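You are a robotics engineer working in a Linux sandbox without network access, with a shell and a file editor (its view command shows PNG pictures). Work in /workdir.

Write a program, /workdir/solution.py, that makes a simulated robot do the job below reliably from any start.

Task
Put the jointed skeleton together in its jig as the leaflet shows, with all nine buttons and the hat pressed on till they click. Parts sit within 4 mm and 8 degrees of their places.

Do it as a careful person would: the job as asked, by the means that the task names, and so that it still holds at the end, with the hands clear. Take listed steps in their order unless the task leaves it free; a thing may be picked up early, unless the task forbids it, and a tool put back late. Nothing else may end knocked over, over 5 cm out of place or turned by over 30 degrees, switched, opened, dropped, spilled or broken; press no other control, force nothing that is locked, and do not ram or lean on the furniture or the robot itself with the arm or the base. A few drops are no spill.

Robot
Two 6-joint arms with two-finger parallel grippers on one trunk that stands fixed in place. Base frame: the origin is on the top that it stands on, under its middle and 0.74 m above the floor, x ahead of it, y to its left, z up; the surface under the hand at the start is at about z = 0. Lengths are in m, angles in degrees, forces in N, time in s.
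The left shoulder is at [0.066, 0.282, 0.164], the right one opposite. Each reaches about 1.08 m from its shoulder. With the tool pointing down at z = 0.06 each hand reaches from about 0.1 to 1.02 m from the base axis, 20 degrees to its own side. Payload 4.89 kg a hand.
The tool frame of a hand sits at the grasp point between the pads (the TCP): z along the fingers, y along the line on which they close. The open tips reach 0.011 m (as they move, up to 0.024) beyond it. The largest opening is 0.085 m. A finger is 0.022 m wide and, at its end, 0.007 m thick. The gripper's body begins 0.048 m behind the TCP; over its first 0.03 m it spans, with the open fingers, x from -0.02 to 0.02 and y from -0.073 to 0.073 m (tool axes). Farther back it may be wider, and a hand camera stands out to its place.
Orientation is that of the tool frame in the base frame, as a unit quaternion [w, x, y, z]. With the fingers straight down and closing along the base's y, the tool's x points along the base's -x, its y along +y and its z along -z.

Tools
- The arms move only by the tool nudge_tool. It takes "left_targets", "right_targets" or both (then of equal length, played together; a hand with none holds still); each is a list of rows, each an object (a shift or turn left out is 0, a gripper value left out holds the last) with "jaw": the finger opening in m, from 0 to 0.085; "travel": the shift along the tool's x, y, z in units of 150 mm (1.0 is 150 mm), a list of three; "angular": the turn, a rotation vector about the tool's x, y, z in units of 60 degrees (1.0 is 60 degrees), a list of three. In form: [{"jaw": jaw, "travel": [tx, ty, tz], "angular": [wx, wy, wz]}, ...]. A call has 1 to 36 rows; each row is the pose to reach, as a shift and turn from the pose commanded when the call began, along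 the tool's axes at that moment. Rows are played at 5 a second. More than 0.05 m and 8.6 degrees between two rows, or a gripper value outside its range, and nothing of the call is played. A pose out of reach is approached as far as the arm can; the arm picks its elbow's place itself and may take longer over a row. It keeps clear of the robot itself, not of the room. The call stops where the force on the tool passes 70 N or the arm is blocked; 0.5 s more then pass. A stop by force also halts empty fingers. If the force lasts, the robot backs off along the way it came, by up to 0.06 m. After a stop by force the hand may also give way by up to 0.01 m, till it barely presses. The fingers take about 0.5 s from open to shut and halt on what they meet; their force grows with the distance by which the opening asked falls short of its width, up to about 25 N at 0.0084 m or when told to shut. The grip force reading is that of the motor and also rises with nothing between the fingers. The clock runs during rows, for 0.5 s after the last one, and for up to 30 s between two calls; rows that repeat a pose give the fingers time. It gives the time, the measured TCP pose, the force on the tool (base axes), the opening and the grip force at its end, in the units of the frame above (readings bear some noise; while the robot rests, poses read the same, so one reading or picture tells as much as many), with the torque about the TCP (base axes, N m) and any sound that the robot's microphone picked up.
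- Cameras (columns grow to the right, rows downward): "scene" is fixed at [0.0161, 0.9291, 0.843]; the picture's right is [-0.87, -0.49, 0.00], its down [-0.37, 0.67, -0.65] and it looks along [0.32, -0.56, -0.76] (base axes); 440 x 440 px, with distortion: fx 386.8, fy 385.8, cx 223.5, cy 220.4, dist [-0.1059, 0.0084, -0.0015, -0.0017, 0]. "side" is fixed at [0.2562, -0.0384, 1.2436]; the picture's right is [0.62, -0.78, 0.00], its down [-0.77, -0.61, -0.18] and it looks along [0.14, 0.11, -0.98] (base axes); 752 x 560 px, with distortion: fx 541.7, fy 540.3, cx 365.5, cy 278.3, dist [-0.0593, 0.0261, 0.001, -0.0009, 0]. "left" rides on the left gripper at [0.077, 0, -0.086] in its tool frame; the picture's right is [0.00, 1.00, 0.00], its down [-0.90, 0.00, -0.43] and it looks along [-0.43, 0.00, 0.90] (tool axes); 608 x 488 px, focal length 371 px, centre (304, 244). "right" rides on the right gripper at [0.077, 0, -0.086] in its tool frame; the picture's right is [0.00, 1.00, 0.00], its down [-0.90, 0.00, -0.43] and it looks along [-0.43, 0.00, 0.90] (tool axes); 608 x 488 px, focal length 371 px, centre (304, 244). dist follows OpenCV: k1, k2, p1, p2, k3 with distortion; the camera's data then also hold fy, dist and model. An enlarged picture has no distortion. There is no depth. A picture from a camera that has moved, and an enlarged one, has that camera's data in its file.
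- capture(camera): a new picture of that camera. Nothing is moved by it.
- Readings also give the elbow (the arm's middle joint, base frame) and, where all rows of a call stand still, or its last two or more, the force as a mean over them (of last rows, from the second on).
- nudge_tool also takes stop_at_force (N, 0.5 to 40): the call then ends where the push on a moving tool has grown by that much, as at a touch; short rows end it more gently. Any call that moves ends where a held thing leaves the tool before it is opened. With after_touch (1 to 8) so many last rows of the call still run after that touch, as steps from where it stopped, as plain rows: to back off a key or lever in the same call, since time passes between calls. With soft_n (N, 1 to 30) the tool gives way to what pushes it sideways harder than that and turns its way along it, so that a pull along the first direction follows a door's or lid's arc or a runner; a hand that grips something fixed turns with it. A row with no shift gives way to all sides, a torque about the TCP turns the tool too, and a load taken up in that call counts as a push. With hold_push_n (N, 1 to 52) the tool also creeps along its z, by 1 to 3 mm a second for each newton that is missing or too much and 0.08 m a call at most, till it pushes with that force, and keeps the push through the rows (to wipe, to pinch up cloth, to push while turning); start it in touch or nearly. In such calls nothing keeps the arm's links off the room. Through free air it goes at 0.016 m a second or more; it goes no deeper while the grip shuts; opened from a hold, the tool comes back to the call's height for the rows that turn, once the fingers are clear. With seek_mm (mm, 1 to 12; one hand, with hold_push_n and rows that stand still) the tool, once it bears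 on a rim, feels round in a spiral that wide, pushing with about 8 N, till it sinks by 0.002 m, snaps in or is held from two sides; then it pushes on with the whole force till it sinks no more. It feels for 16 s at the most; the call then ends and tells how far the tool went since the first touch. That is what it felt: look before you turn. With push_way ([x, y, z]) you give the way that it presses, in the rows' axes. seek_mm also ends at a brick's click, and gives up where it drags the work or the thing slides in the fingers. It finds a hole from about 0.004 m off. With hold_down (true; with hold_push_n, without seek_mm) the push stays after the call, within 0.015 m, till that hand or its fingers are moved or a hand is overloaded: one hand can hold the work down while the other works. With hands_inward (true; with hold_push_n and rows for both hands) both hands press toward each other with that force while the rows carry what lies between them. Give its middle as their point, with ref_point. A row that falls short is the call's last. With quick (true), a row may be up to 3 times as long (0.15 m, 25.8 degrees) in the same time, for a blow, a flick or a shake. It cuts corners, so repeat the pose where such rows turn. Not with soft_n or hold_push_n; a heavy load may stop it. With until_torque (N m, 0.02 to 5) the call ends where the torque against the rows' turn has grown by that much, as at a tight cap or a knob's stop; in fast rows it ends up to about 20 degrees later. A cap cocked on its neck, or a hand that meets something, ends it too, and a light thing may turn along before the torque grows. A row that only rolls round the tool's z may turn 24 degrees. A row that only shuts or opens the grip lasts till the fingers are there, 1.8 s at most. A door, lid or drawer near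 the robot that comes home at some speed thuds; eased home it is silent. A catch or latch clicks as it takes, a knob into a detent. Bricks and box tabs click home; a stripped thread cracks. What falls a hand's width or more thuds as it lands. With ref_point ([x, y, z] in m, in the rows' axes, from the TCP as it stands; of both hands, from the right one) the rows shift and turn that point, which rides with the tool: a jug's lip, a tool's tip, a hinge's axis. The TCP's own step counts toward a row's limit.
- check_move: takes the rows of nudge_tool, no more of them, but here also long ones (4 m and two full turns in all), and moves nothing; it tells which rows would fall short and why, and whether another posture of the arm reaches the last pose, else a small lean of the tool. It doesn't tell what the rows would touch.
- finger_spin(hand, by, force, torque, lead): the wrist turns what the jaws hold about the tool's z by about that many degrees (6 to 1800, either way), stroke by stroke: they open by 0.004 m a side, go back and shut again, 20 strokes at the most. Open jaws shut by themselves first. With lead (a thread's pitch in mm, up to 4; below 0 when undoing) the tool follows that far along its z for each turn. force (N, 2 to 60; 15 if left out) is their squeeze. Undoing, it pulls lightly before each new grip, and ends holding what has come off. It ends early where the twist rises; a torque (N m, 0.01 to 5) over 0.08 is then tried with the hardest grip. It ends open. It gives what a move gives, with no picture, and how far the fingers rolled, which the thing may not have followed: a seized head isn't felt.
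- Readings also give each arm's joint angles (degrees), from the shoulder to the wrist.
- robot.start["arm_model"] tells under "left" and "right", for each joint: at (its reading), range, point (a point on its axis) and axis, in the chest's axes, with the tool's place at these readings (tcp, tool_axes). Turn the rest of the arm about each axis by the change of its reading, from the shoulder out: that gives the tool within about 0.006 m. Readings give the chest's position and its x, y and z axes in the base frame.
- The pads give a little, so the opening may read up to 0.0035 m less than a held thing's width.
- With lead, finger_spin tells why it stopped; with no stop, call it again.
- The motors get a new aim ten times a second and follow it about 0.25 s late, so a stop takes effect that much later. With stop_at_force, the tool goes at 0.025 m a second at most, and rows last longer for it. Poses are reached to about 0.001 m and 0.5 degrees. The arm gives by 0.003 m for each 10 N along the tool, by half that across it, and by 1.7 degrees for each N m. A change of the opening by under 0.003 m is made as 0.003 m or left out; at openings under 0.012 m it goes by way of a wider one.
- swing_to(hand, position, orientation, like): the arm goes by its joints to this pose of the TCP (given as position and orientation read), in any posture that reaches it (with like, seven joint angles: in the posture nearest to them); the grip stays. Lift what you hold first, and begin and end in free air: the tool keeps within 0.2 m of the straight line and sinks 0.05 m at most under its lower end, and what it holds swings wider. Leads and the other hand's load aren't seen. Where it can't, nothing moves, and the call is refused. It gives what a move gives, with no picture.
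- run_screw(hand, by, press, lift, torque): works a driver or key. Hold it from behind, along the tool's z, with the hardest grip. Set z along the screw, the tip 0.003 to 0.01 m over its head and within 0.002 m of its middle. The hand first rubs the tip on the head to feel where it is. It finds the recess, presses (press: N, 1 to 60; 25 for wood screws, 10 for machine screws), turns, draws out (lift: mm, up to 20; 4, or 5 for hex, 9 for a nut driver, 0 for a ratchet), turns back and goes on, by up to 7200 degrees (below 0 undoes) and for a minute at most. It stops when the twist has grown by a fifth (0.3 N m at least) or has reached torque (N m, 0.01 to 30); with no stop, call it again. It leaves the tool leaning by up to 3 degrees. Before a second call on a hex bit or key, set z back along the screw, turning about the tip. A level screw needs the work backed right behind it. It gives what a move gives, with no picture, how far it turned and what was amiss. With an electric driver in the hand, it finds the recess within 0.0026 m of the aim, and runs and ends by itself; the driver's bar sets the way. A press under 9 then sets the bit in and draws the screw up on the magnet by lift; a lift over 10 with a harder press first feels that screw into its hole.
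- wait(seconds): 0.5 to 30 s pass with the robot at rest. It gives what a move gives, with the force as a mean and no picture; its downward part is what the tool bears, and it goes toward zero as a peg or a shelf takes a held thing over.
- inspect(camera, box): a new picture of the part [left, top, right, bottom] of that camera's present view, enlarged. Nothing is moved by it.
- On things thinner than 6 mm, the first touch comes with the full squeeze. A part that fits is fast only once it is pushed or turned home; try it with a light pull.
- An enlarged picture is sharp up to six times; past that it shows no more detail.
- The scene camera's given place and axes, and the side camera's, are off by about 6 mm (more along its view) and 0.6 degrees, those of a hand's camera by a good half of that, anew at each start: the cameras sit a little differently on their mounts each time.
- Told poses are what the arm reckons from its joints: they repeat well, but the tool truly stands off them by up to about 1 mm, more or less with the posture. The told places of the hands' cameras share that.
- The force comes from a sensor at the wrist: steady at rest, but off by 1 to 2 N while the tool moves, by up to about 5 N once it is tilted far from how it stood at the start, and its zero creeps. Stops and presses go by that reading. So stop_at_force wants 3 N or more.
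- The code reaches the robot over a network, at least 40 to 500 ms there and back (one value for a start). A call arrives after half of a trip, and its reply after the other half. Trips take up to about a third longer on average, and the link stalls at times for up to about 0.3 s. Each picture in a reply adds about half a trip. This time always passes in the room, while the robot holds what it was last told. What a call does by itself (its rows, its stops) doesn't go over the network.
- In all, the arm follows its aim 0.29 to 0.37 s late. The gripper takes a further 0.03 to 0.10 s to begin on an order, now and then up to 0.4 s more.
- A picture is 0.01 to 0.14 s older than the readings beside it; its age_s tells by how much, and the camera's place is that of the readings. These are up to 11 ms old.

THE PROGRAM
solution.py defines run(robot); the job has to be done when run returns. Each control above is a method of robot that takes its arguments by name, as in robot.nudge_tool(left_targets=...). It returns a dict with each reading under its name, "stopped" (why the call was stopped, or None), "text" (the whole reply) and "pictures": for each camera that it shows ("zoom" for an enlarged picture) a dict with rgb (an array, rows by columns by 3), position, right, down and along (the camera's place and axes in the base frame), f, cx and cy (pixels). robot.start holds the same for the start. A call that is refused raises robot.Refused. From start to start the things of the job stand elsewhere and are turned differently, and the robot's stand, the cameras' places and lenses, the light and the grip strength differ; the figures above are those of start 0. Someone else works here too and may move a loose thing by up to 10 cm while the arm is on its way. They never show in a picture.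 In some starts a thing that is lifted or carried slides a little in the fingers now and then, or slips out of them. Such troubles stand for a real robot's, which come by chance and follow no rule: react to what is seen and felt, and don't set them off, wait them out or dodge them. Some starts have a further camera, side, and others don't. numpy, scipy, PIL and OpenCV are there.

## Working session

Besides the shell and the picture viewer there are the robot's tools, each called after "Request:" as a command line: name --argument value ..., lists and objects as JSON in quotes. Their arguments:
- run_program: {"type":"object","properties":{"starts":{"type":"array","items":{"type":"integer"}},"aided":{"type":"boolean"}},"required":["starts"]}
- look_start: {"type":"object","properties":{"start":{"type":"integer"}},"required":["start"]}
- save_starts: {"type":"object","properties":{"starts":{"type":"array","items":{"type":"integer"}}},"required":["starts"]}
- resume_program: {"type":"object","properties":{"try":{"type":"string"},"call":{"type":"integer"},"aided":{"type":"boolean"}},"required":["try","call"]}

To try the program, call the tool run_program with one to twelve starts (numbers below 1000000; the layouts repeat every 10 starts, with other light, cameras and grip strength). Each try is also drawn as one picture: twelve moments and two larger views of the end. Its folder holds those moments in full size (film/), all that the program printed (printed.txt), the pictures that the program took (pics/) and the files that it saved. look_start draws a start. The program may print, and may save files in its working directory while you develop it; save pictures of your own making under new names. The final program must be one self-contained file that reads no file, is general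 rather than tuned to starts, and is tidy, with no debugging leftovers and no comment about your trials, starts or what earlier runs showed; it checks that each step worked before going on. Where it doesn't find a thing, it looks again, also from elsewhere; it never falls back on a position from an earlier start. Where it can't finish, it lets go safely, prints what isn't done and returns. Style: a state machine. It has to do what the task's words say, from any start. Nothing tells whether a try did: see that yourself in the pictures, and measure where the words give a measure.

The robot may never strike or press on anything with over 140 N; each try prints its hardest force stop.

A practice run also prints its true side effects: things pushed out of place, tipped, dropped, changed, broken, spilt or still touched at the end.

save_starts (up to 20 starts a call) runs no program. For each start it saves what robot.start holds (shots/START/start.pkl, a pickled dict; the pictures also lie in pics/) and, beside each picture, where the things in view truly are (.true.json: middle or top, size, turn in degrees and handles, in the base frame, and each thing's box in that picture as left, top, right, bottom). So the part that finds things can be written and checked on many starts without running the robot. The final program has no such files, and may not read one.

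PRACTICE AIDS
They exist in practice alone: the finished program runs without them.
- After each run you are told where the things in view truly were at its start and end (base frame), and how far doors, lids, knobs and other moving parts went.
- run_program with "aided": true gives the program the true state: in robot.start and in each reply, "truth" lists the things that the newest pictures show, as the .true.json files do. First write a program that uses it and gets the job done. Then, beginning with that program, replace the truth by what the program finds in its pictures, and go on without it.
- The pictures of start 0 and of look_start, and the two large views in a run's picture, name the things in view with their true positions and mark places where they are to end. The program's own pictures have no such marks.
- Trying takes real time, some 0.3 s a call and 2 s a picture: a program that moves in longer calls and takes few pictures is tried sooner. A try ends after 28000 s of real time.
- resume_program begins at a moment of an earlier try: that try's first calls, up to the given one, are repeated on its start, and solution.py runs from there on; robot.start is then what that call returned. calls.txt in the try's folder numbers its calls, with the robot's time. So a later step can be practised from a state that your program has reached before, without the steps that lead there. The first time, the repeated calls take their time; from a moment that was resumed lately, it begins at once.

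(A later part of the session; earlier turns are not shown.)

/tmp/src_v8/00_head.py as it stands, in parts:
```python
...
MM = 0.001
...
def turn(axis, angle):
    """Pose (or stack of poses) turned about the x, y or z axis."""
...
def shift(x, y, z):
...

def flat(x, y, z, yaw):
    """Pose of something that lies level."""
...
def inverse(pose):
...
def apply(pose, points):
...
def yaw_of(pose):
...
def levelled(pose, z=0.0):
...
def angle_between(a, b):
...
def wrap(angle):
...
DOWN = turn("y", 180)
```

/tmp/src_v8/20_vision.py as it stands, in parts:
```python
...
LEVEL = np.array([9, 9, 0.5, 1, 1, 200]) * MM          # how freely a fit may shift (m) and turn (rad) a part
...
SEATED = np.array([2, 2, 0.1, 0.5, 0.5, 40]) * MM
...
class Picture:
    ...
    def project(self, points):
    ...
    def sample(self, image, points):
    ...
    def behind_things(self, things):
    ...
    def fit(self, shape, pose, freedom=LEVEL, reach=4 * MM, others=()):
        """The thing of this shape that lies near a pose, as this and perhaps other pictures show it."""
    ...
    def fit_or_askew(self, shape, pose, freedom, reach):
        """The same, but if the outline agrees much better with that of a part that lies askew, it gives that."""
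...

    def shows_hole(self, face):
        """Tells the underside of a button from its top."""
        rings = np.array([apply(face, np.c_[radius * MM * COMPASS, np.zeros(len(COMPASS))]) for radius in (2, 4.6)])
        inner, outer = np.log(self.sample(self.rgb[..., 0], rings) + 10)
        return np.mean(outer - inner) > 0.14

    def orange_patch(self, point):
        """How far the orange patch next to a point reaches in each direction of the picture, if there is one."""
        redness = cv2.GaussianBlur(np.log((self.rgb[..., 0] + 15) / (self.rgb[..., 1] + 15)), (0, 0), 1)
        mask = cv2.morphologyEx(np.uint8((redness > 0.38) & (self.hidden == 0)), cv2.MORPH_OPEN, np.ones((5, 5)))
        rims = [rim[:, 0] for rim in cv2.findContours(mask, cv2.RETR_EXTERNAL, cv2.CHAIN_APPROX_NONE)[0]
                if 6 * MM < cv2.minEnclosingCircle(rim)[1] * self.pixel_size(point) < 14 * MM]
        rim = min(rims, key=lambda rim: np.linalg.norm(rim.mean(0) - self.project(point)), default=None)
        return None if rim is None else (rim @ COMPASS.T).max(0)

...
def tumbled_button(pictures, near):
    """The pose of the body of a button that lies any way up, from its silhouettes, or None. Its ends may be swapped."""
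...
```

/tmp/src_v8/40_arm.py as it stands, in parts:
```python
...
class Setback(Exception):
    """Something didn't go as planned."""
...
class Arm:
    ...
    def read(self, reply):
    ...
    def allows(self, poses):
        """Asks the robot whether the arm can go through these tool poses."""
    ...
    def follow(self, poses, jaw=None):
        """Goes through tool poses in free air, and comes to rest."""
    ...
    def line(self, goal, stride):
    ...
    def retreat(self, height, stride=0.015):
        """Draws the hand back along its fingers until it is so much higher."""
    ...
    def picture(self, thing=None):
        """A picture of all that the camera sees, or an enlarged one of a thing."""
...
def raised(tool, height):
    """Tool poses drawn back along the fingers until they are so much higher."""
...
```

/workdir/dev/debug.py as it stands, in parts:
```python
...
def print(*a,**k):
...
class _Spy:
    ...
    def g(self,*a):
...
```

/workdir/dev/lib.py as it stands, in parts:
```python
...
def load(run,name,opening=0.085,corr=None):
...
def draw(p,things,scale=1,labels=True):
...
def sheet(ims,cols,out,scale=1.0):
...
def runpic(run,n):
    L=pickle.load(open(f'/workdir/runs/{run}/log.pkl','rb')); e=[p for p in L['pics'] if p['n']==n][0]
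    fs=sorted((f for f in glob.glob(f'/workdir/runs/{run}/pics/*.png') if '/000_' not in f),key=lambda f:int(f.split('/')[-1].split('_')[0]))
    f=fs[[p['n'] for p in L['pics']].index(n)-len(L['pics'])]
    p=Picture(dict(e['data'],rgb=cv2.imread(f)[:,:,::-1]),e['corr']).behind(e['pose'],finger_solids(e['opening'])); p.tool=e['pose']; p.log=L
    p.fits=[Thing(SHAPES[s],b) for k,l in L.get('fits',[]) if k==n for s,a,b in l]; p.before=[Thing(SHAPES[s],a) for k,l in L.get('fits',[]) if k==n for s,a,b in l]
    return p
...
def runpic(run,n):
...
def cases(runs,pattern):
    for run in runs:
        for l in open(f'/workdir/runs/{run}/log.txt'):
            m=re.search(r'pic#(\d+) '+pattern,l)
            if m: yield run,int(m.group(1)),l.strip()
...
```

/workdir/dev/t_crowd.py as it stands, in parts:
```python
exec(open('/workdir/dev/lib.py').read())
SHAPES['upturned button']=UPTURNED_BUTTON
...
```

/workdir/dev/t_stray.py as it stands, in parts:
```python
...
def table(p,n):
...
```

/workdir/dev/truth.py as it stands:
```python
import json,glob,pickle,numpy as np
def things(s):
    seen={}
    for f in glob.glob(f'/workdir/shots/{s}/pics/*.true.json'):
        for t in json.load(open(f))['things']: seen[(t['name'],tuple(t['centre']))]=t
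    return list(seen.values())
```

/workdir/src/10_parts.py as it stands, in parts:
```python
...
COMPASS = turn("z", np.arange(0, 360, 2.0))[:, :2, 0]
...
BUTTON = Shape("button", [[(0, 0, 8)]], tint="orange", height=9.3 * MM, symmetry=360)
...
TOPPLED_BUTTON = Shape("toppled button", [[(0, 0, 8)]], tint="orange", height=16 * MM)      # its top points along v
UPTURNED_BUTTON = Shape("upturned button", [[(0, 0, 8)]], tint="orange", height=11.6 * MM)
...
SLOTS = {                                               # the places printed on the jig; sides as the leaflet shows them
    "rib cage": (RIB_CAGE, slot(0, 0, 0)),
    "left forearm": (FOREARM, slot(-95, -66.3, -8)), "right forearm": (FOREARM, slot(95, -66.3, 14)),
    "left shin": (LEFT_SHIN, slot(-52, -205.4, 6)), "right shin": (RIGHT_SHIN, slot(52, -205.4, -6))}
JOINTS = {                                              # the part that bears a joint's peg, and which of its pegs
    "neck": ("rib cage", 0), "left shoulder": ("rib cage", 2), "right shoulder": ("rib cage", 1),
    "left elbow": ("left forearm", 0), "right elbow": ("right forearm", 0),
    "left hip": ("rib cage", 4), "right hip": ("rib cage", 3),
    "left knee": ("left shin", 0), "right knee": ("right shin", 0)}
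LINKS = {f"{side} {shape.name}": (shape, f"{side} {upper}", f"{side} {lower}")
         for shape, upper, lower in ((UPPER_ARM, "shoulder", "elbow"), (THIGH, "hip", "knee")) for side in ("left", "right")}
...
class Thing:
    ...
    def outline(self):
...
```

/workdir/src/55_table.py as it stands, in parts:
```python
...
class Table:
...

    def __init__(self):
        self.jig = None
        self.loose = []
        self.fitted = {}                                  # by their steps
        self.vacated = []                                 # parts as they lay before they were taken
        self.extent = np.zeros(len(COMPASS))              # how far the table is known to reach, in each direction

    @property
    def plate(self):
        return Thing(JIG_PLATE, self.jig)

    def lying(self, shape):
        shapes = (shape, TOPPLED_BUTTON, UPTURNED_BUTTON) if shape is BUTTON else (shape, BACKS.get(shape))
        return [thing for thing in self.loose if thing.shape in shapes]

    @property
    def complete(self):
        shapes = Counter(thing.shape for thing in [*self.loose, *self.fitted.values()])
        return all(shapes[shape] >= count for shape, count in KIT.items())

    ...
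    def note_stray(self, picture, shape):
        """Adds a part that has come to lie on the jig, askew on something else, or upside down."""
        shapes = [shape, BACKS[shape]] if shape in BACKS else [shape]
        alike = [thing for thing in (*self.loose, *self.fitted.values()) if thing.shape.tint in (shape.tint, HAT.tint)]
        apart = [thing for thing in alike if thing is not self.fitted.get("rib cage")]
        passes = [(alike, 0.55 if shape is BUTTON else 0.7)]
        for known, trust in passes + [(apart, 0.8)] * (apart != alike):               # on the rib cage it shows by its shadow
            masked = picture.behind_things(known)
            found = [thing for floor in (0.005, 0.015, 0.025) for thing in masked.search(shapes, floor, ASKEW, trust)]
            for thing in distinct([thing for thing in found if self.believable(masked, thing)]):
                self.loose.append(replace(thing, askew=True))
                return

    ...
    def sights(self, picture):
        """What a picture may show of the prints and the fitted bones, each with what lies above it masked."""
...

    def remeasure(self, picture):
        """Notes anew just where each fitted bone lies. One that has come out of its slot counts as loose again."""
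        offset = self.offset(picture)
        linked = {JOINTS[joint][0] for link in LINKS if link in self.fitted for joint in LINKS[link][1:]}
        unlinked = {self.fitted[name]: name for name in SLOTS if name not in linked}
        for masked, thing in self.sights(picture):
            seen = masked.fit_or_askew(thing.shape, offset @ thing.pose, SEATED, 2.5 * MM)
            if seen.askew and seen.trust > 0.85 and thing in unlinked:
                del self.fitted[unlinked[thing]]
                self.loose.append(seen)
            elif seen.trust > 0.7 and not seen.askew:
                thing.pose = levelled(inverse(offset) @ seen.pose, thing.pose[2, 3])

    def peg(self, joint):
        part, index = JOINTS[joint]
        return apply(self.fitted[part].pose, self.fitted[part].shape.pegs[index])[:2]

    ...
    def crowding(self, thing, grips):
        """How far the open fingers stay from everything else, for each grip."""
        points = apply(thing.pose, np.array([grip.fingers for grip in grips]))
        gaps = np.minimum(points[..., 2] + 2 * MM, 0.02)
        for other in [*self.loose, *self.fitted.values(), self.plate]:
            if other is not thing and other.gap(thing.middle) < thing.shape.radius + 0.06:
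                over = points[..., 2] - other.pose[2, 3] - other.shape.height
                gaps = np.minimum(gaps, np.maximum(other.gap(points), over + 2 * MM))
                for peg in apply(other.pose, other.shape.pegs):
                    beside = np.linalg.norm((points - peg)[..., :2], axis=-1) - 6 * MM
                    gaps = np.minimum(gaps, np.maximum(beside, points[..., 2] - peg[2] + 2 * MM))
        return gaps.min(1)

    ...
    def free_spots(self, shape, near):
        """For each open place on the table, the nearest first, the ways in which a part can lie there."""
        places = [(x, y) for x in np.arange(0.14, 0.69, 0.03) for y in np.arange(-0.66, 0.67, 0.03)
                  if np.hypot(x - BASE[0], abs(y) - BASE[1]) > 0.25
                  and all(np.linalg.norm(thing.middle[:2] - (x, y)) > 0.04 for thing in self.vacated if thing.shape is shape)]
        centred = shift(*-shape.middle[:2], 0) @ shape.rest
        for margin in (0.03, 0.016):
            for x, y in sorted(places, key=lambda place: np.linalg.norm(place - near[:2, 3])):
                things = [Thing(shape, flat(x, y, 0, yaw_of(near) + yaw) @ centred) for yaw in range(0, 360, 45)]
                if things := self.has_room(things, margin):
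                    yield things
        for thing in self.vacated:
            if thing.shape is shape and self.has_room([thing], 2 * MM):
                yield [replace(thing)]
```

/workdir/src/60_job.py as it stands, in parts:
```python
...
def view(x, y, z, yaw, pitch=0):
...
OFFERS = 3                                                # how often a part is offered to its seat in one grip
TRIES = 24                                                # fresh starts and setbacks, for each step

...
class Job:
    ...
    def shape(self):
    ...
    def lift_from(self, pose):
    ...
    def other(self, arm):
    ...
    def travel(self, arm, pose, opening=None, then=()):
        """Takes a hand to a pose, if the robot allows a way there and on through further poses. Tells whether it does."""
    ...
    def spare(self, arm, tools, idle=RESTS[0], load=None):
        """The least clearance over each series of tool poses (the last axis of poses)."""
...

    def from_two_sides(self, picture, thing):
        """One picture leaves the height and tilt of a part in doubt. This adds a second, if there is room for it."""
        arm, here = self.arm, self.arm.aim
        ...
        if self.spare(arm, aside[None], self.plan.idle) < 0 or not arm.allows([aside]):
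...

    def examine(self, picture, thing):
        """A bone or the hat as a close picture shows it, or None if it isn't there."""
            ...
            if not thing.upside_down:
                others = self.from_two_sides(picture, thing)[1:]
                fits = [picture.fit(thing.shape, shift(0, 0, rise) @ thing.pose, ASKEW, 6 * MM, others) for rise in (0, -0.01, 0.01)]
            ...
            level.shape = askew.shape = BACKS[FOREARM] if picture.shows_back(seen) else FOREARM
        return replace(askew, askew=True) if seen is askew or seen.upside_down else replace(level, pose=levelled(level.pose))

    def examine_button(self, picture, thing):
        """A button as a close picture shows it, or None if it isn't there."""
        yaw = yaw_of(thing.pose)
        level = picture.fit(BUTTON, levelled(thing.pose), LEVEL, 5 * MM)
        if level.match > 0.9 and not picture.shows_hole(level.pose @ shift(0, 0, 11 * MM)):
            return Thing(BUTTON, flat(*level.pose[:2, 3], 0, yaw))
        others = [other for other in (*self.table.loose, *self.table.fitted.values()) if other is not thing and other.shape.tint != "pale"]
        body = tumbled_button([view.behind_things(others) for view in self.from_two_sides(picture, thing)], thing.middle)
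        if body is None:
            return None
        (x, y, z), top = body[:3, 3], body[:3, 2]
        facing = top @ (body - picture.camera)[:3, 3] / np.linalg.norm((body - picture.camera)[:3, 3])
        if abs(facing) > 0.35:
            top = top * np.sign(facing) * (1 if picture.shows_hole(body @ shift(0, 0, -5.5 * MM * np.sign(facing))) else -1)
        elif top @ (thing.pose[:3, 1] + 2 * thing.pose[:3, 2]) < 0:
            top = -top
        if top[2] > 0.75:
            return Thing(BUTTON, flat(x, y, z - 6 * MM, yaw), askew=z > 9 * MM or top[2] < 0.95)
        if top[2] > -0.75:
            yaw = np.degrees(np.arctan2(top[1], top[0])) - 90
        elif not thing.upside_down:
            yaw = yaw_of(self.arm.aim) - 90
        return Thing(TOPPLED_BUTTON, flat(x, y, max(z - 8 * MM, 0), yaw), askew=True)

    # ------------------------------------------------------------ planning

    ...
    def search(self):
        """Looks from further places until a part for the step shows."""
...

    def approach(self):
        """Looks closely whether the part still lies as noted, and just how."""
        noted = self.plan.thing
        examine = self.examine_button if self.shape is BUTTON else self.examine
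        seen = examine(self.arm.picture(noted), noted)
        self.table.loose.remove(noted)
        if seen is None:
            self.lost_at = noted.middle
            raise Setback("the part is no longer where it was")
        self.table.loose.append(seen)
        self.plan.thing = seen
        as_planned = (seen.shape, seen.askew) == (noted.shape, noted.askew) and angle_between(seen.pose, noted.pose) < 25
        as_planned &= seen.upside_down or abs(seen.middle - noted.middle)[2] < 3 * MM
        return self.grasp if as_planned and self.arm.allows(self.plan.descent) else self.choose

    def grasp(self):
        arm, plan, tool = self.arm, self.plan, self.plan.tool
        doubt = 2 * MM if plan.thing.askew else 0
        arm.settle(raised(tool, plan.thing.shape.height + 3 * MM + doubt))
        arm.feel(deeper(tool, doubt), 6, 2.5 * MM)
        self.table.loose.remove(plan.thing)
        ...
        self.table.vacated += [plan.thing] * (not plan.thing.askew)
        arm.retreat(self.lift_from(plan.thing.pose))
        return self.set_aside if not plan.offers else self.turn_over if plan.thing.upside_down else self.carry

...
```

View /tmp/g.png

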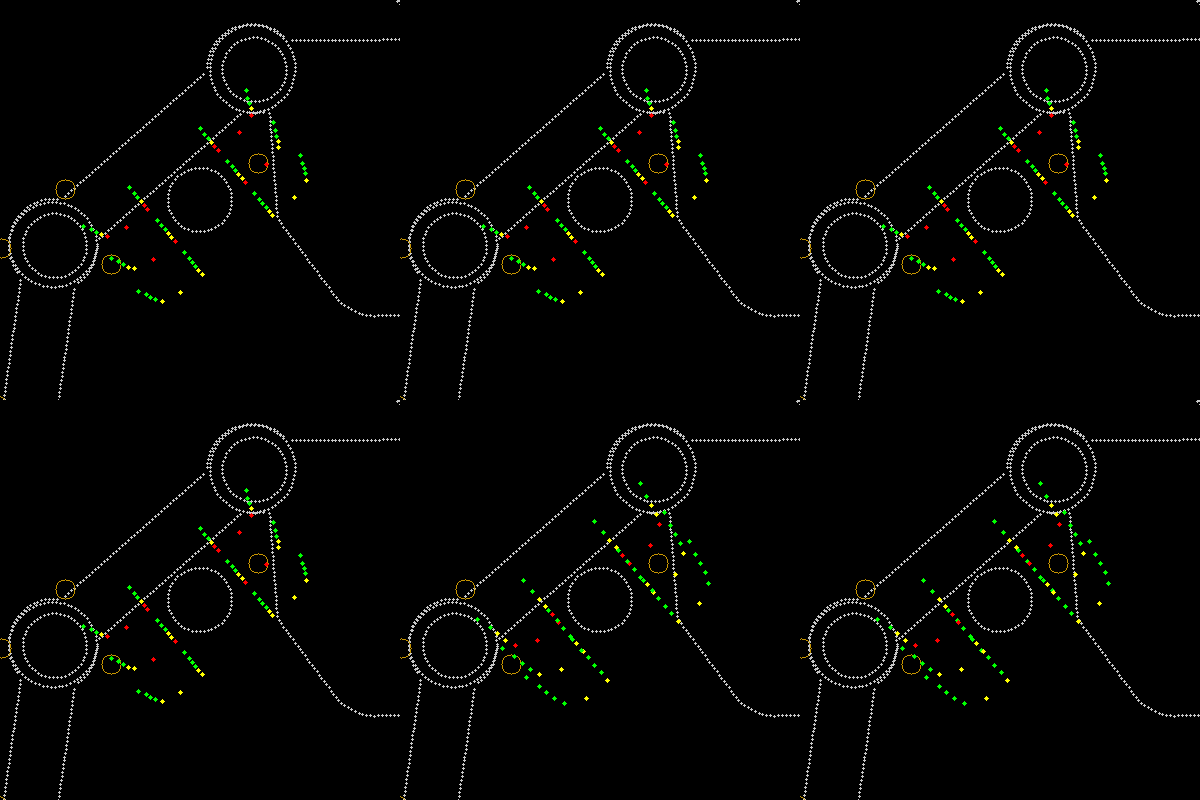

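```bash
cd /workdir && cat > dev/t_hole.py <<'E'
exec(open('/workdir/dev/lib.py').read())
import os
rows=[]
for r in sorted(glob.glob('/workdir/runs/04[0-9]_start*')):
    run=os.path.basename(r); lines=open(r+'/log.txt').read().split('\n'); seen=[]
    for i,l in enumerate(lines):
        m=re.search(r'@(\d+) .*button: \w+ at \(([-\d.]+),([-\d.]+),([-\d.]+) y([-\d.]+) .*offers=3 lean=30',l)
        if not m: continue
        x,y,z,yaw=map(float,m.groups()[1:]); key=(round(x/8),round(y/8),round(yaw/40))
        if key in seen: continue
        seen.append(key)
        L=pickle.load(open(r+'/log.pkl','rb')); n=min(p['n'] for p in L['pics'] if p['n']>int(m.group(1)))
        rows.append((run,n,flat(x*MM,y*MM,z*MM,yaw)))
ims=[]
for run,n,pose in rows:
    p=runpic(run,n); face=pose@shift(0,5.5*MM,8*MM)@turn('x',-90)
    def score(face):
        rings=np.array([apply(face,np.c_[radius*MM*COMPASS,np.zeros(len(COMPASS))]) for radius in (2,4.6)])
        a,b=np.log(p.sample(p.rgb[...,0],rings)+10); return np.mean(b-a),np.percentile(b-a,25)
    s=[score(face@shift(u*MM,v*MM,0)) for u in (-1.5,0,1.5) for v in (-1.5,0,1.5)]
    im=draw(p,[],labels=False); c=p.project(face[:3,3]).astype(int)
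    for rad in (2,4.6):
        for u in p.project(apply(face,np.c_[rad*MM*COMPASS[::6],np.zeros(30)])): im[int(u[1]),int(u[0])]=(0,255,0)
    im=cv2.getRectSubPix(im,(150,150),tuple(map(float,c))); cv2.putText(im,f'{run[-2:]}:{n}',(2,12),0,0.42,(0,255,255),1); cv2.putText(im,'%.2f %.2f %.2f'%(s[4][0],*np.max(s,0)),(2,145),0,0.45,(0,255,255),1); ims.append(im)
sheet(ims,8,'/tmp/g.png',1.2)
E
python3 dev/t_hole.py
```

```text
(no output)
```

View /tmp/g.png

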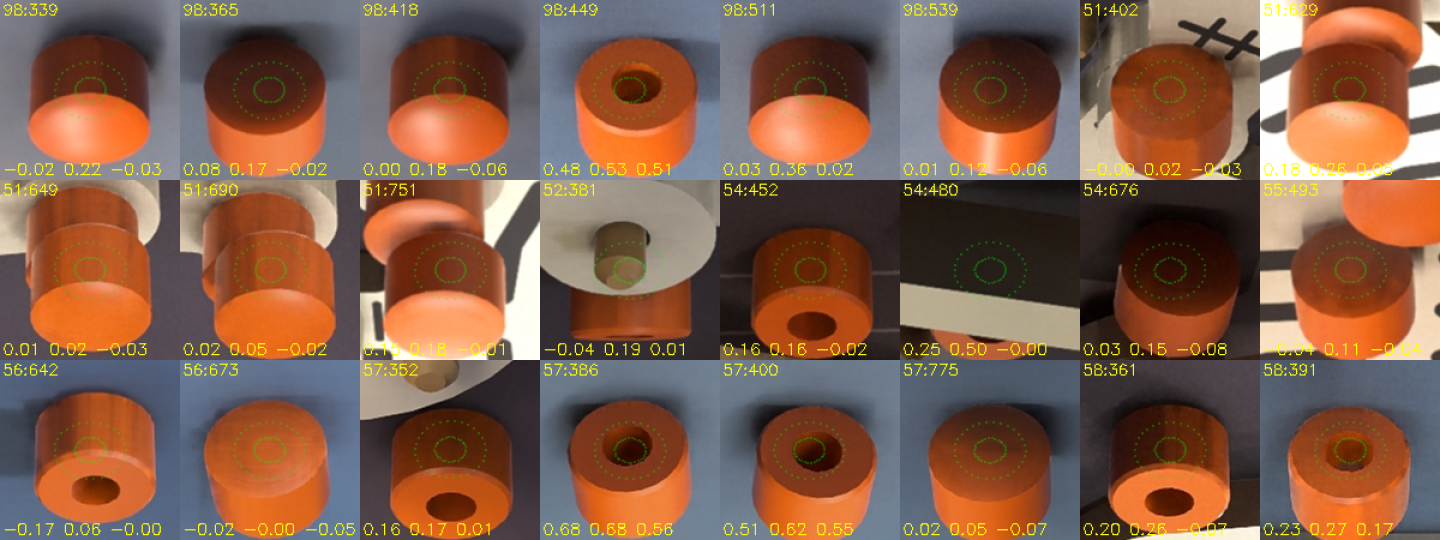

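```bash
cd /workdir && python3 - <<'E'
def sub(p,a,b,c=1):
    s=open(p).read(); assert a in s,(p,a); open(p,'w').write(s.replace(a,b) if c==0 else s.replace(a,b,c))
def between(p,a,b,new):
    s=open(p).read(); i=s.index(a); j=s.index(b,i); open(p,'w').write(s[:i]+new+s[j:])
between('src/20_vision.py','    def shows_hole','    def orange_patch','''    def shows_hole(self, face):
        """Tells the underside of a button from its top."""
        centres = np.array([(u, v) for u in (-1.5, 0, 1.5) for v in (-1.5, 0, 1.5)])[:, None]
        rings = [np.pad(MM * (centres + radius * COMPASS), ((0, 0), (0, 0), (0, 1))) for radius in (2, 4.6)]
        inner, outer = (np.log(self.sample(self.rgb[..., 0], apply(face, ring)) + 10) for ring in rings)
        return np.percentile(outer - inner, 25, axis=1).max() > 0.1

''')
between('src/60_job.py','    def from_two_sides','    def examine(','''    def pictures_from(self, poses, thing):
        """Close pictures of a thing from some poses, after which the hand comes back; none if there's no room."""
        arm, here = self.arm, self.arm.aim
        if self.spare(arm, np.array(poses), self.plan.idle) < 0 or not self.travel(arm, poses[0], then=poses[1:]):
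            return []
        pictures = [arm.picture(thing)]
        for pose in poses[1:]:
            arm.follow(arm.line(pose, 0.02))
            pictures.append(arm.picture(thing))
        if not self.travel(arm, here):
            raise Setback("there is no clear way back")
        return pictures

    def from_aside(self, thing):
        """One picture leaves the height and tilt of a part in doubt. This gives a second, if there is room for it."""
        return self.pictures_from([self.arm.aim @ shift(0, 0.05, 0)], thing) or self.pictures_from([self.arm.aim @ shift(0, -0.05, 0)], thing)

    def from_above(self, thing):
        """Two pictures from nearly straight above, where least is hidden, if there is room for them."""
        for yaw in (0, 90, -90, 180):
            above = view(*thing.middle + (0, 0, 0.075), yaw_of(self.arm.aim @ DOWN) + yaw)
            if pictures := self.pictures_from([above @ shift(-0.06, way, 0) for way in (0.03, -0.03)], thing):
                return pictures
        return []

''')
sub('src/60_job.py','others = self.from_two_sides(picture, thing)[1:]','others = self.from_aside(thing)')
between('src/60_job.py','    def examine_button','    # ------------------------------------------------------------ planning','''    def examine_button(self, picture, thing):
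        """A button as close pictures show it, or None if it isn't there."""
        if thing.askew and thing.looks:
            end = thing.pose @ shift(0, 5.5 * MM, 8 * MM) @ turn("x", -90)
            swapped = thing.shape is TOPPLED_BUTTON and self.plan.grip is RIGHTING and picture.shows_hole(end)
            return replace(thing, pose=thing.pose @ turn("z", 180 * swapped))
        yaw = yaw_of(thing.pose)
        level = picture.fit(BUTTON, levelled(thing.pose), LEVEL, 5 * MM)
        if level.match > 0.9 and not thing.askew and not picture.shows_hole(level.pose @ shift(0, 0, 11 * MM)):
            return Thing(BUTTON, flat(*level.pose[:2, 3], 0, yaw))
        others = [other for other in self.table.things if other is not thing and other.shape.tint != "pale"]
        pictures = self.from_above(thing) or [picture, *self.from_aside(thing)]
        body = tumbled_button([each.behind_things(others) for each in pictures], thing.middle)
        if body is None:
            return None
        (x, y, z), axis = body[:3, 3], body[:3, 2]
        if axis[2] < 0.7:
            yaw += wrap(2 * (np.degrees(np.arctan2(axis[1], axis[0])) - 90 - yaw)) / 2
            return Thing(TOPPLED_BUTTON, flat(x, y, max(z - 8 * MM, 0), yaw), askew=True)
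        if pictures[0].shows_hole(body @ shift(0, 0, 5.5 * MM)):
            return Thing(UPTURNED_BUTTON, flat(x, y, max(z - 6 * MM, 0), yaw_of(self.arm.aim) - 90), askew=True)
        return Thing(BUTTON, flat(x, y, z - 6 * MM, yaw), askew=True) if z > 9 * MM else Thing(BUTTON, flat(x, y, 0, yaw))

''')
between('src/60_job.py','    def approach','    def grasp','''    def approach(self):
        """Looks closely whether the part still lies as noted, and just how."""
        noted = self.plan.thing
        if noted.looks >= LOOKS:
            return self.grasp
        examine = self.examine_button if self.shape is BUTTON else self.examine
        seen = examine(self.arm.picture(noted), noted)
        self.table.loose.remove(noted)
        if seen is None:
            self.lost_at = noted.middle
            raise Setback("the part is no longer where it was")
        seen.looks = noted.looks + 1
        self.table.loose.append(seen)
        self.plan.thing = seen
        as_planned = (seen.shape, seen.askew) == (noted.shape, noted.askew) and angle_between(seen.pose, noted.pose) < 25
        as_planned &= seen.upside_down or abs(seen.middle - noted.middle)[2] < 3 * MM
        as_planned &= noted.looks > 0 or not seen.askew    # among other things, the grip depends on just where it lies
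        return self.grasp if as_planned and self.arm.allows(self.plan.descent) else self.choose

''')
sub('src/60_job.py','''TRIES = 24  ''','''LOOKS = 3                                                 # how often a part is examined before it is taken as noted
TRIES = 24  ''')
sub('src/60_job.py','''        arm.retreat(self.lift_from(plan.thing.pose))
''','''        lift = self.lift_from(plan.thing.pose)           # from among other things, it has to go straight up
        arm.follow(arm.line(shift(0, 0, lift) @ arm.aim if plan.thing.askew else raised(arm.aim, lift), 0.015))
''')
sub('src/55_table.py','''    def lying(self, shape):''','''    @property
    def things(self):
        return [*self.loose, *self.fitted.values()]

    def lying(self, shape):''')
sub('src/55_table.py','for thing in [*self.loose, *self.fitted.values()])','for thing in self.things)')
sub('src/55_table.py','for thing in (*self.loose, *self.fitted.values()) if thing.shape.tint','for thing in self.things if thing.shape.tint')
sub('src/55_table.py','for other in [*self.loose, *self.fitted.values(), self.plate]:','for other in [*self.things, self.plate]:')
E
cat > dev/t_hole2.py <<'E'
exec(open('/workdir/dev/lib.py').read())
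import os
runs=[os.path.basename(r) for r in sorted(glob.glob('/workdir/runs/0[34]*_start*')) if os.path.exists(r+'/log.pkl') and int(os.path.basename(r)[:3]) in (32,36,38,40,41)]
out=[]
for run,n,l in cases(runs,'(approach|examine_button|examine)/button'):
    m=float(re.search(r'match=([\d.]+)',l).group(1))
    if m<0.9: continue
    p=runpic(run,n); face=p.fits[0].pose@shift(0,0,11*MM)
    centres = np.array([(u, v) for u in (-1.5, 0, 1.5) for v in (-1.5, 0, 1.5)])[:, None]
    rings = [np.pad(MM * (centres + radius * COMPASS), ((0, 0), (0, 0), (0, 1))) for radius in (2, 4.6)]
    inner, outer = (np.log(p.sample(p.rgb[..., 0], apply(face, ring)) + 10) for ring in rings)
    out.append((np.percentile(outer - inner, 25, axis=1).max(),run,n))
print(len(out)); print([(round(float(a),3),b[-5:],c) for a,b,c in sorted(out)[::-1][:14]])
E
python3 dev/t_hole2.py
```

```text
694
[(0.884, 'art80', 1140), (0.884, 'art80', 1140), (0.766, 'art56', 631), (0.715, 'art56', 442), (0.683, 'art56', 449), (0.68, 'art80', 682), (0.68, 'art80', 682), (0.669, 'art80', 1048), (0.669, 'art80', 1048), (0.641, 'art80', 998), (0.641, 'art80', 998), (0.62, 'art84', 803), (0.62, 'art84', 803), (0.608, 'art84', 851)]
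```

```bash
cd /workdir && cat >> dev/t_hole2.py <<'E'
v=np.array(sorted(set((round(float(a),3),b[-5:],c) for a,b,c in out),reverse=True))[:,0].astype(float); print(v[:30], np.median(v))
E
python3 dev/t_hole2.py | tail -3
```

```text
[0.884 0.766 0.715 0.683 0.68  0.669 0.641 0.62  0.608 0.575 0.49  0.473
 0.342 0.078 0.049 0.042 0.033 0.023 0.021 0.02  0.018 0.018 0.017 0.017
 0.015 0.014 0.014 0.012 0.011 0.011] -0.016
```

```bash
cd /workdir && python3 - <<'E'
def sub(p,a,b,c=1):
    s=open(p).read(); assert a in s,(p,a); open(p,'w').write(s.replace(a,b) if c==0 else s.replace(a,b,c))
def between(p,a,b,new):
    s=open(p).read(); i=s.index(a); j=s.index(b,i); open(p,'w').write(s[:i]+new+s[j:])
sub('src/20_vision.py','25, axis=1).max() > 0.1\n','25, axis=1).max() > 0.12\n')
sub('src/60_job.py','''        return replace(askew, askew=True) if seen is askew or seen.upside_down else replace(level, pose=levelled(level.pose))
''','''        if seen.upside_down or seen.outline[:, 2].max() > seen.shape.height + 3.5 * MM:
            return replace(askew, askew=True)
        return replace(seen, pose=levelled(seen.pose))
''')
between('src/55_table.py','    def remeasure','    def peg(','''    def remeasure(self, picture):
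        """Notes anew just where each fitted bone lies. One that has come out of its place is to be fitted again."""
        picture = picture.behind_things(self.loose)
        offset, steps = self.offset(picture), {thing: step for step, thing in self.fitted.items()}
        linked = {JOINTS[joint][0] for link in LINKS if link in self.fitted for joint in LINKS[link][1:]}
        for masked, thing in self.sights(picture):
            seen = masked.fit_or_askew(thing.shape, offset @ thing.pose, SEATED, 2.5 * MM)
            if seen.askew and seen.trust > 0.85 and steps[thing] in SLOTS.keys() - linked:
                del self.fitted[steps[thing]]
                self.loose.append(seen)
            elif seen.match < 0.5 < seen.share:
                del self.fitted[steps[thing]]
            elif seen.trust > 0.7 and not seen.askew:
                thing.pose = levelled(inverse(offset) @ seen.pose, thing.pose[2, 3])

''')
E
sed -n '/def examine(/,/def examine_button/p' src/60_job.py; cat dev/t_plan.py | head -50
```

```text
    def examine(self, picture, thing):
        """A bone or the hat as a close picture shows it, or None if it isn't there."""
        seen = level = picture.fit(thing.shape, levelled(thing.pose), LEVEL, 5 * MM)
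        askew = picture.fit(thing.shape, thing.pose, ASKEW, 6 * MM)
        if askew.match > level.match + 0.15 or thing.askew and askew.pose[2, 3] > 4 * MM:
            if not thing.upside_down:
                others = self.from_aside(thing)
                fits = [picture.fit(thing.shape, shift(0, 0, rise) @ thing.pose, ASKEW, 6 * MM, others) for rise in (0, -0.01, 0.01)]
                askew = picture.fit(thing.shape, max(fits, key=lambda fit: fit.match).pose, ASKEW, 2 * MM, others)
            seen = askew
        if seen.match < 0.74 or seen.share < 0.3:
            return None
        if self.shape is FOREARM:
            level.shape = askew.shape = BACKS[FOREARM] if picture.shows_back(seen) else FOREARM
        if seen.upside_down or seen.outline[:, 2].max() > seen.shape.height + 3.5 * MM:
            return replace(askew, askew=True)
        return replace(seen, pose=levelled(seen.pose))

    def examine_button(self, picture, thing):
exec(open('/workdir/dev/lib.py').read())
# dry run of the planner on known and random layouts
class Fake:
    Refused=KeyError
class FArm(Arm):
    def __init__(s,robot,side):
        s.side=side; s.aim=s.pose=Figure(side,RESTS[0]).tool[0]; s.opening=0.085; s.clicked=False; s.rows=0; s.high=0
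    def allows(s,p): return True
    def play(s,poses,jaw=None,**o):
        s.aim=s.pose=poses[-1]; s.rows+=len(poses)
        if JOB.hold is not None: s.high=max(s.high,max(p[2,3] for p in poses))
    def grip(s,o): s.opening=JOB.plan.grip.width if o==0 else o
    def feel(s,goal,force,stride=0): s.aim=s.pose=goal if JOB.hold is None else deeper(goal,-8*MM)
Arm=FArm
class Dry(Job):
    def begin(s): return s.choose
    def measure(s): s.measured=True; return s.choose
    def search(s):
        for t in s.table.lying(s.shape): s.notes.append(f'NOPLAN {s.step} {t.middle[:2].round(3)} y{yaw_of(t.pose):.0f}')
        s.table.fitted[s.step]=Thing(s.shape,s.table.seats(s.step)[0]); return s.choose
    def approach(s):
        p=s.plan
        if p.cost>9 or not p.offers: s.notes.append(f'{s.step}@{p.thing.middle[:2].round(2)}{p.arm.side[0]} l{180-tilt_of(p.grip.hold):.0f} c{p.cost:.0f}{"" if p.offers else "*"}')
        return s.grasp
    def sight(s):
        s.arm.aim=s.arm.pose=raised(s.seat@s.hold,LOOK); s.hold=None; s.table.fitted[s.step]=Thing(s.shape,s.seat); return s.choose
def dry(S,loose):
    global JOB
    JOB=j=Dry(Fake()); j.notes=[]; j.table.jig=S['jig']; j.room.leaflet=S['leaflet']; j.room.wall=S['wall']; j.table.loose=loose; j.table.extent=np.max([np.zeros(180)]+[t.extent for t in (j.table.plate,*loose)],0)
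    t0=time.time(); j.run(); print('   ',f'{time.time()-t0:.0f}s rows',sum(a.rows for a in j.arms.values()),'high',round(max(a.high for a in j.arms.values()),2),'; '.join(j.notes),flush=True)
LY=pickle.load(open('/tmp/layouts19.pkl','rb'))|pickle.load(open('/tmp/layouts.pkl','rb'))
def scatter(S,rng):
    loose=[]; plate=Thing(JIG_PLATE,S['jig'])
    for shape,count in KIT.items():
        for _ in range(count):
            while True:
                t=Thing(shape,flat(rng.uniform(0.08,S['wall']-0.07),rng.uniform(-0.7,0.7),0,rng.uniform(0,360))@shift(*-shape.middle[:2],0)); o=t.outline
                l=apply(inverse(S['leaflet']),o)
                if plate.gap(o).min()>0.012 and all(u.gap(o).min()>0.02 for u in loose) and np.hypot(o[:,0]-0.06,abs(o[:,1])-0.42).min()>0.093 and np.hypot(o[:,0],o[:,1]).min()>0.1 \
                   and (np.maximum(-l[:,0],abs(l[:,1])-0.213).min()>0.02) and o[:,0].max()<S['wall']-0.05 and o[:,0].min()>0.04: break
            loose.append(t)
    return loose
if sys.argv[1]=='known':
    for run,S in LY.items():
        print(run,end=' '); loose=[Thing(SHAPES[a],b,*c) for a,b,*c in S['loose']]
        loose=[t for t in loose if not(t.shape is BUTTON and any(u.shape is SKULL and u.gap(t.middle)<0 for u in loose))]
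        dry(S,loose)
else:
    for seed in range(int(sys.argv[1]),int(sys.argv[2])):
        rng=np.random.default_rng(seed); S=dict(list(LY.values())[seed%len(LY)])
```

```bash
cd /workdir && sed -i 's/yield \[replace(thing)\]/yield [replace(thing, looks=0)]/' src/55_table.py && ./build.sh dev/stress.py && python3 -c "
import solution"
```

```text
1744 solution.py
```

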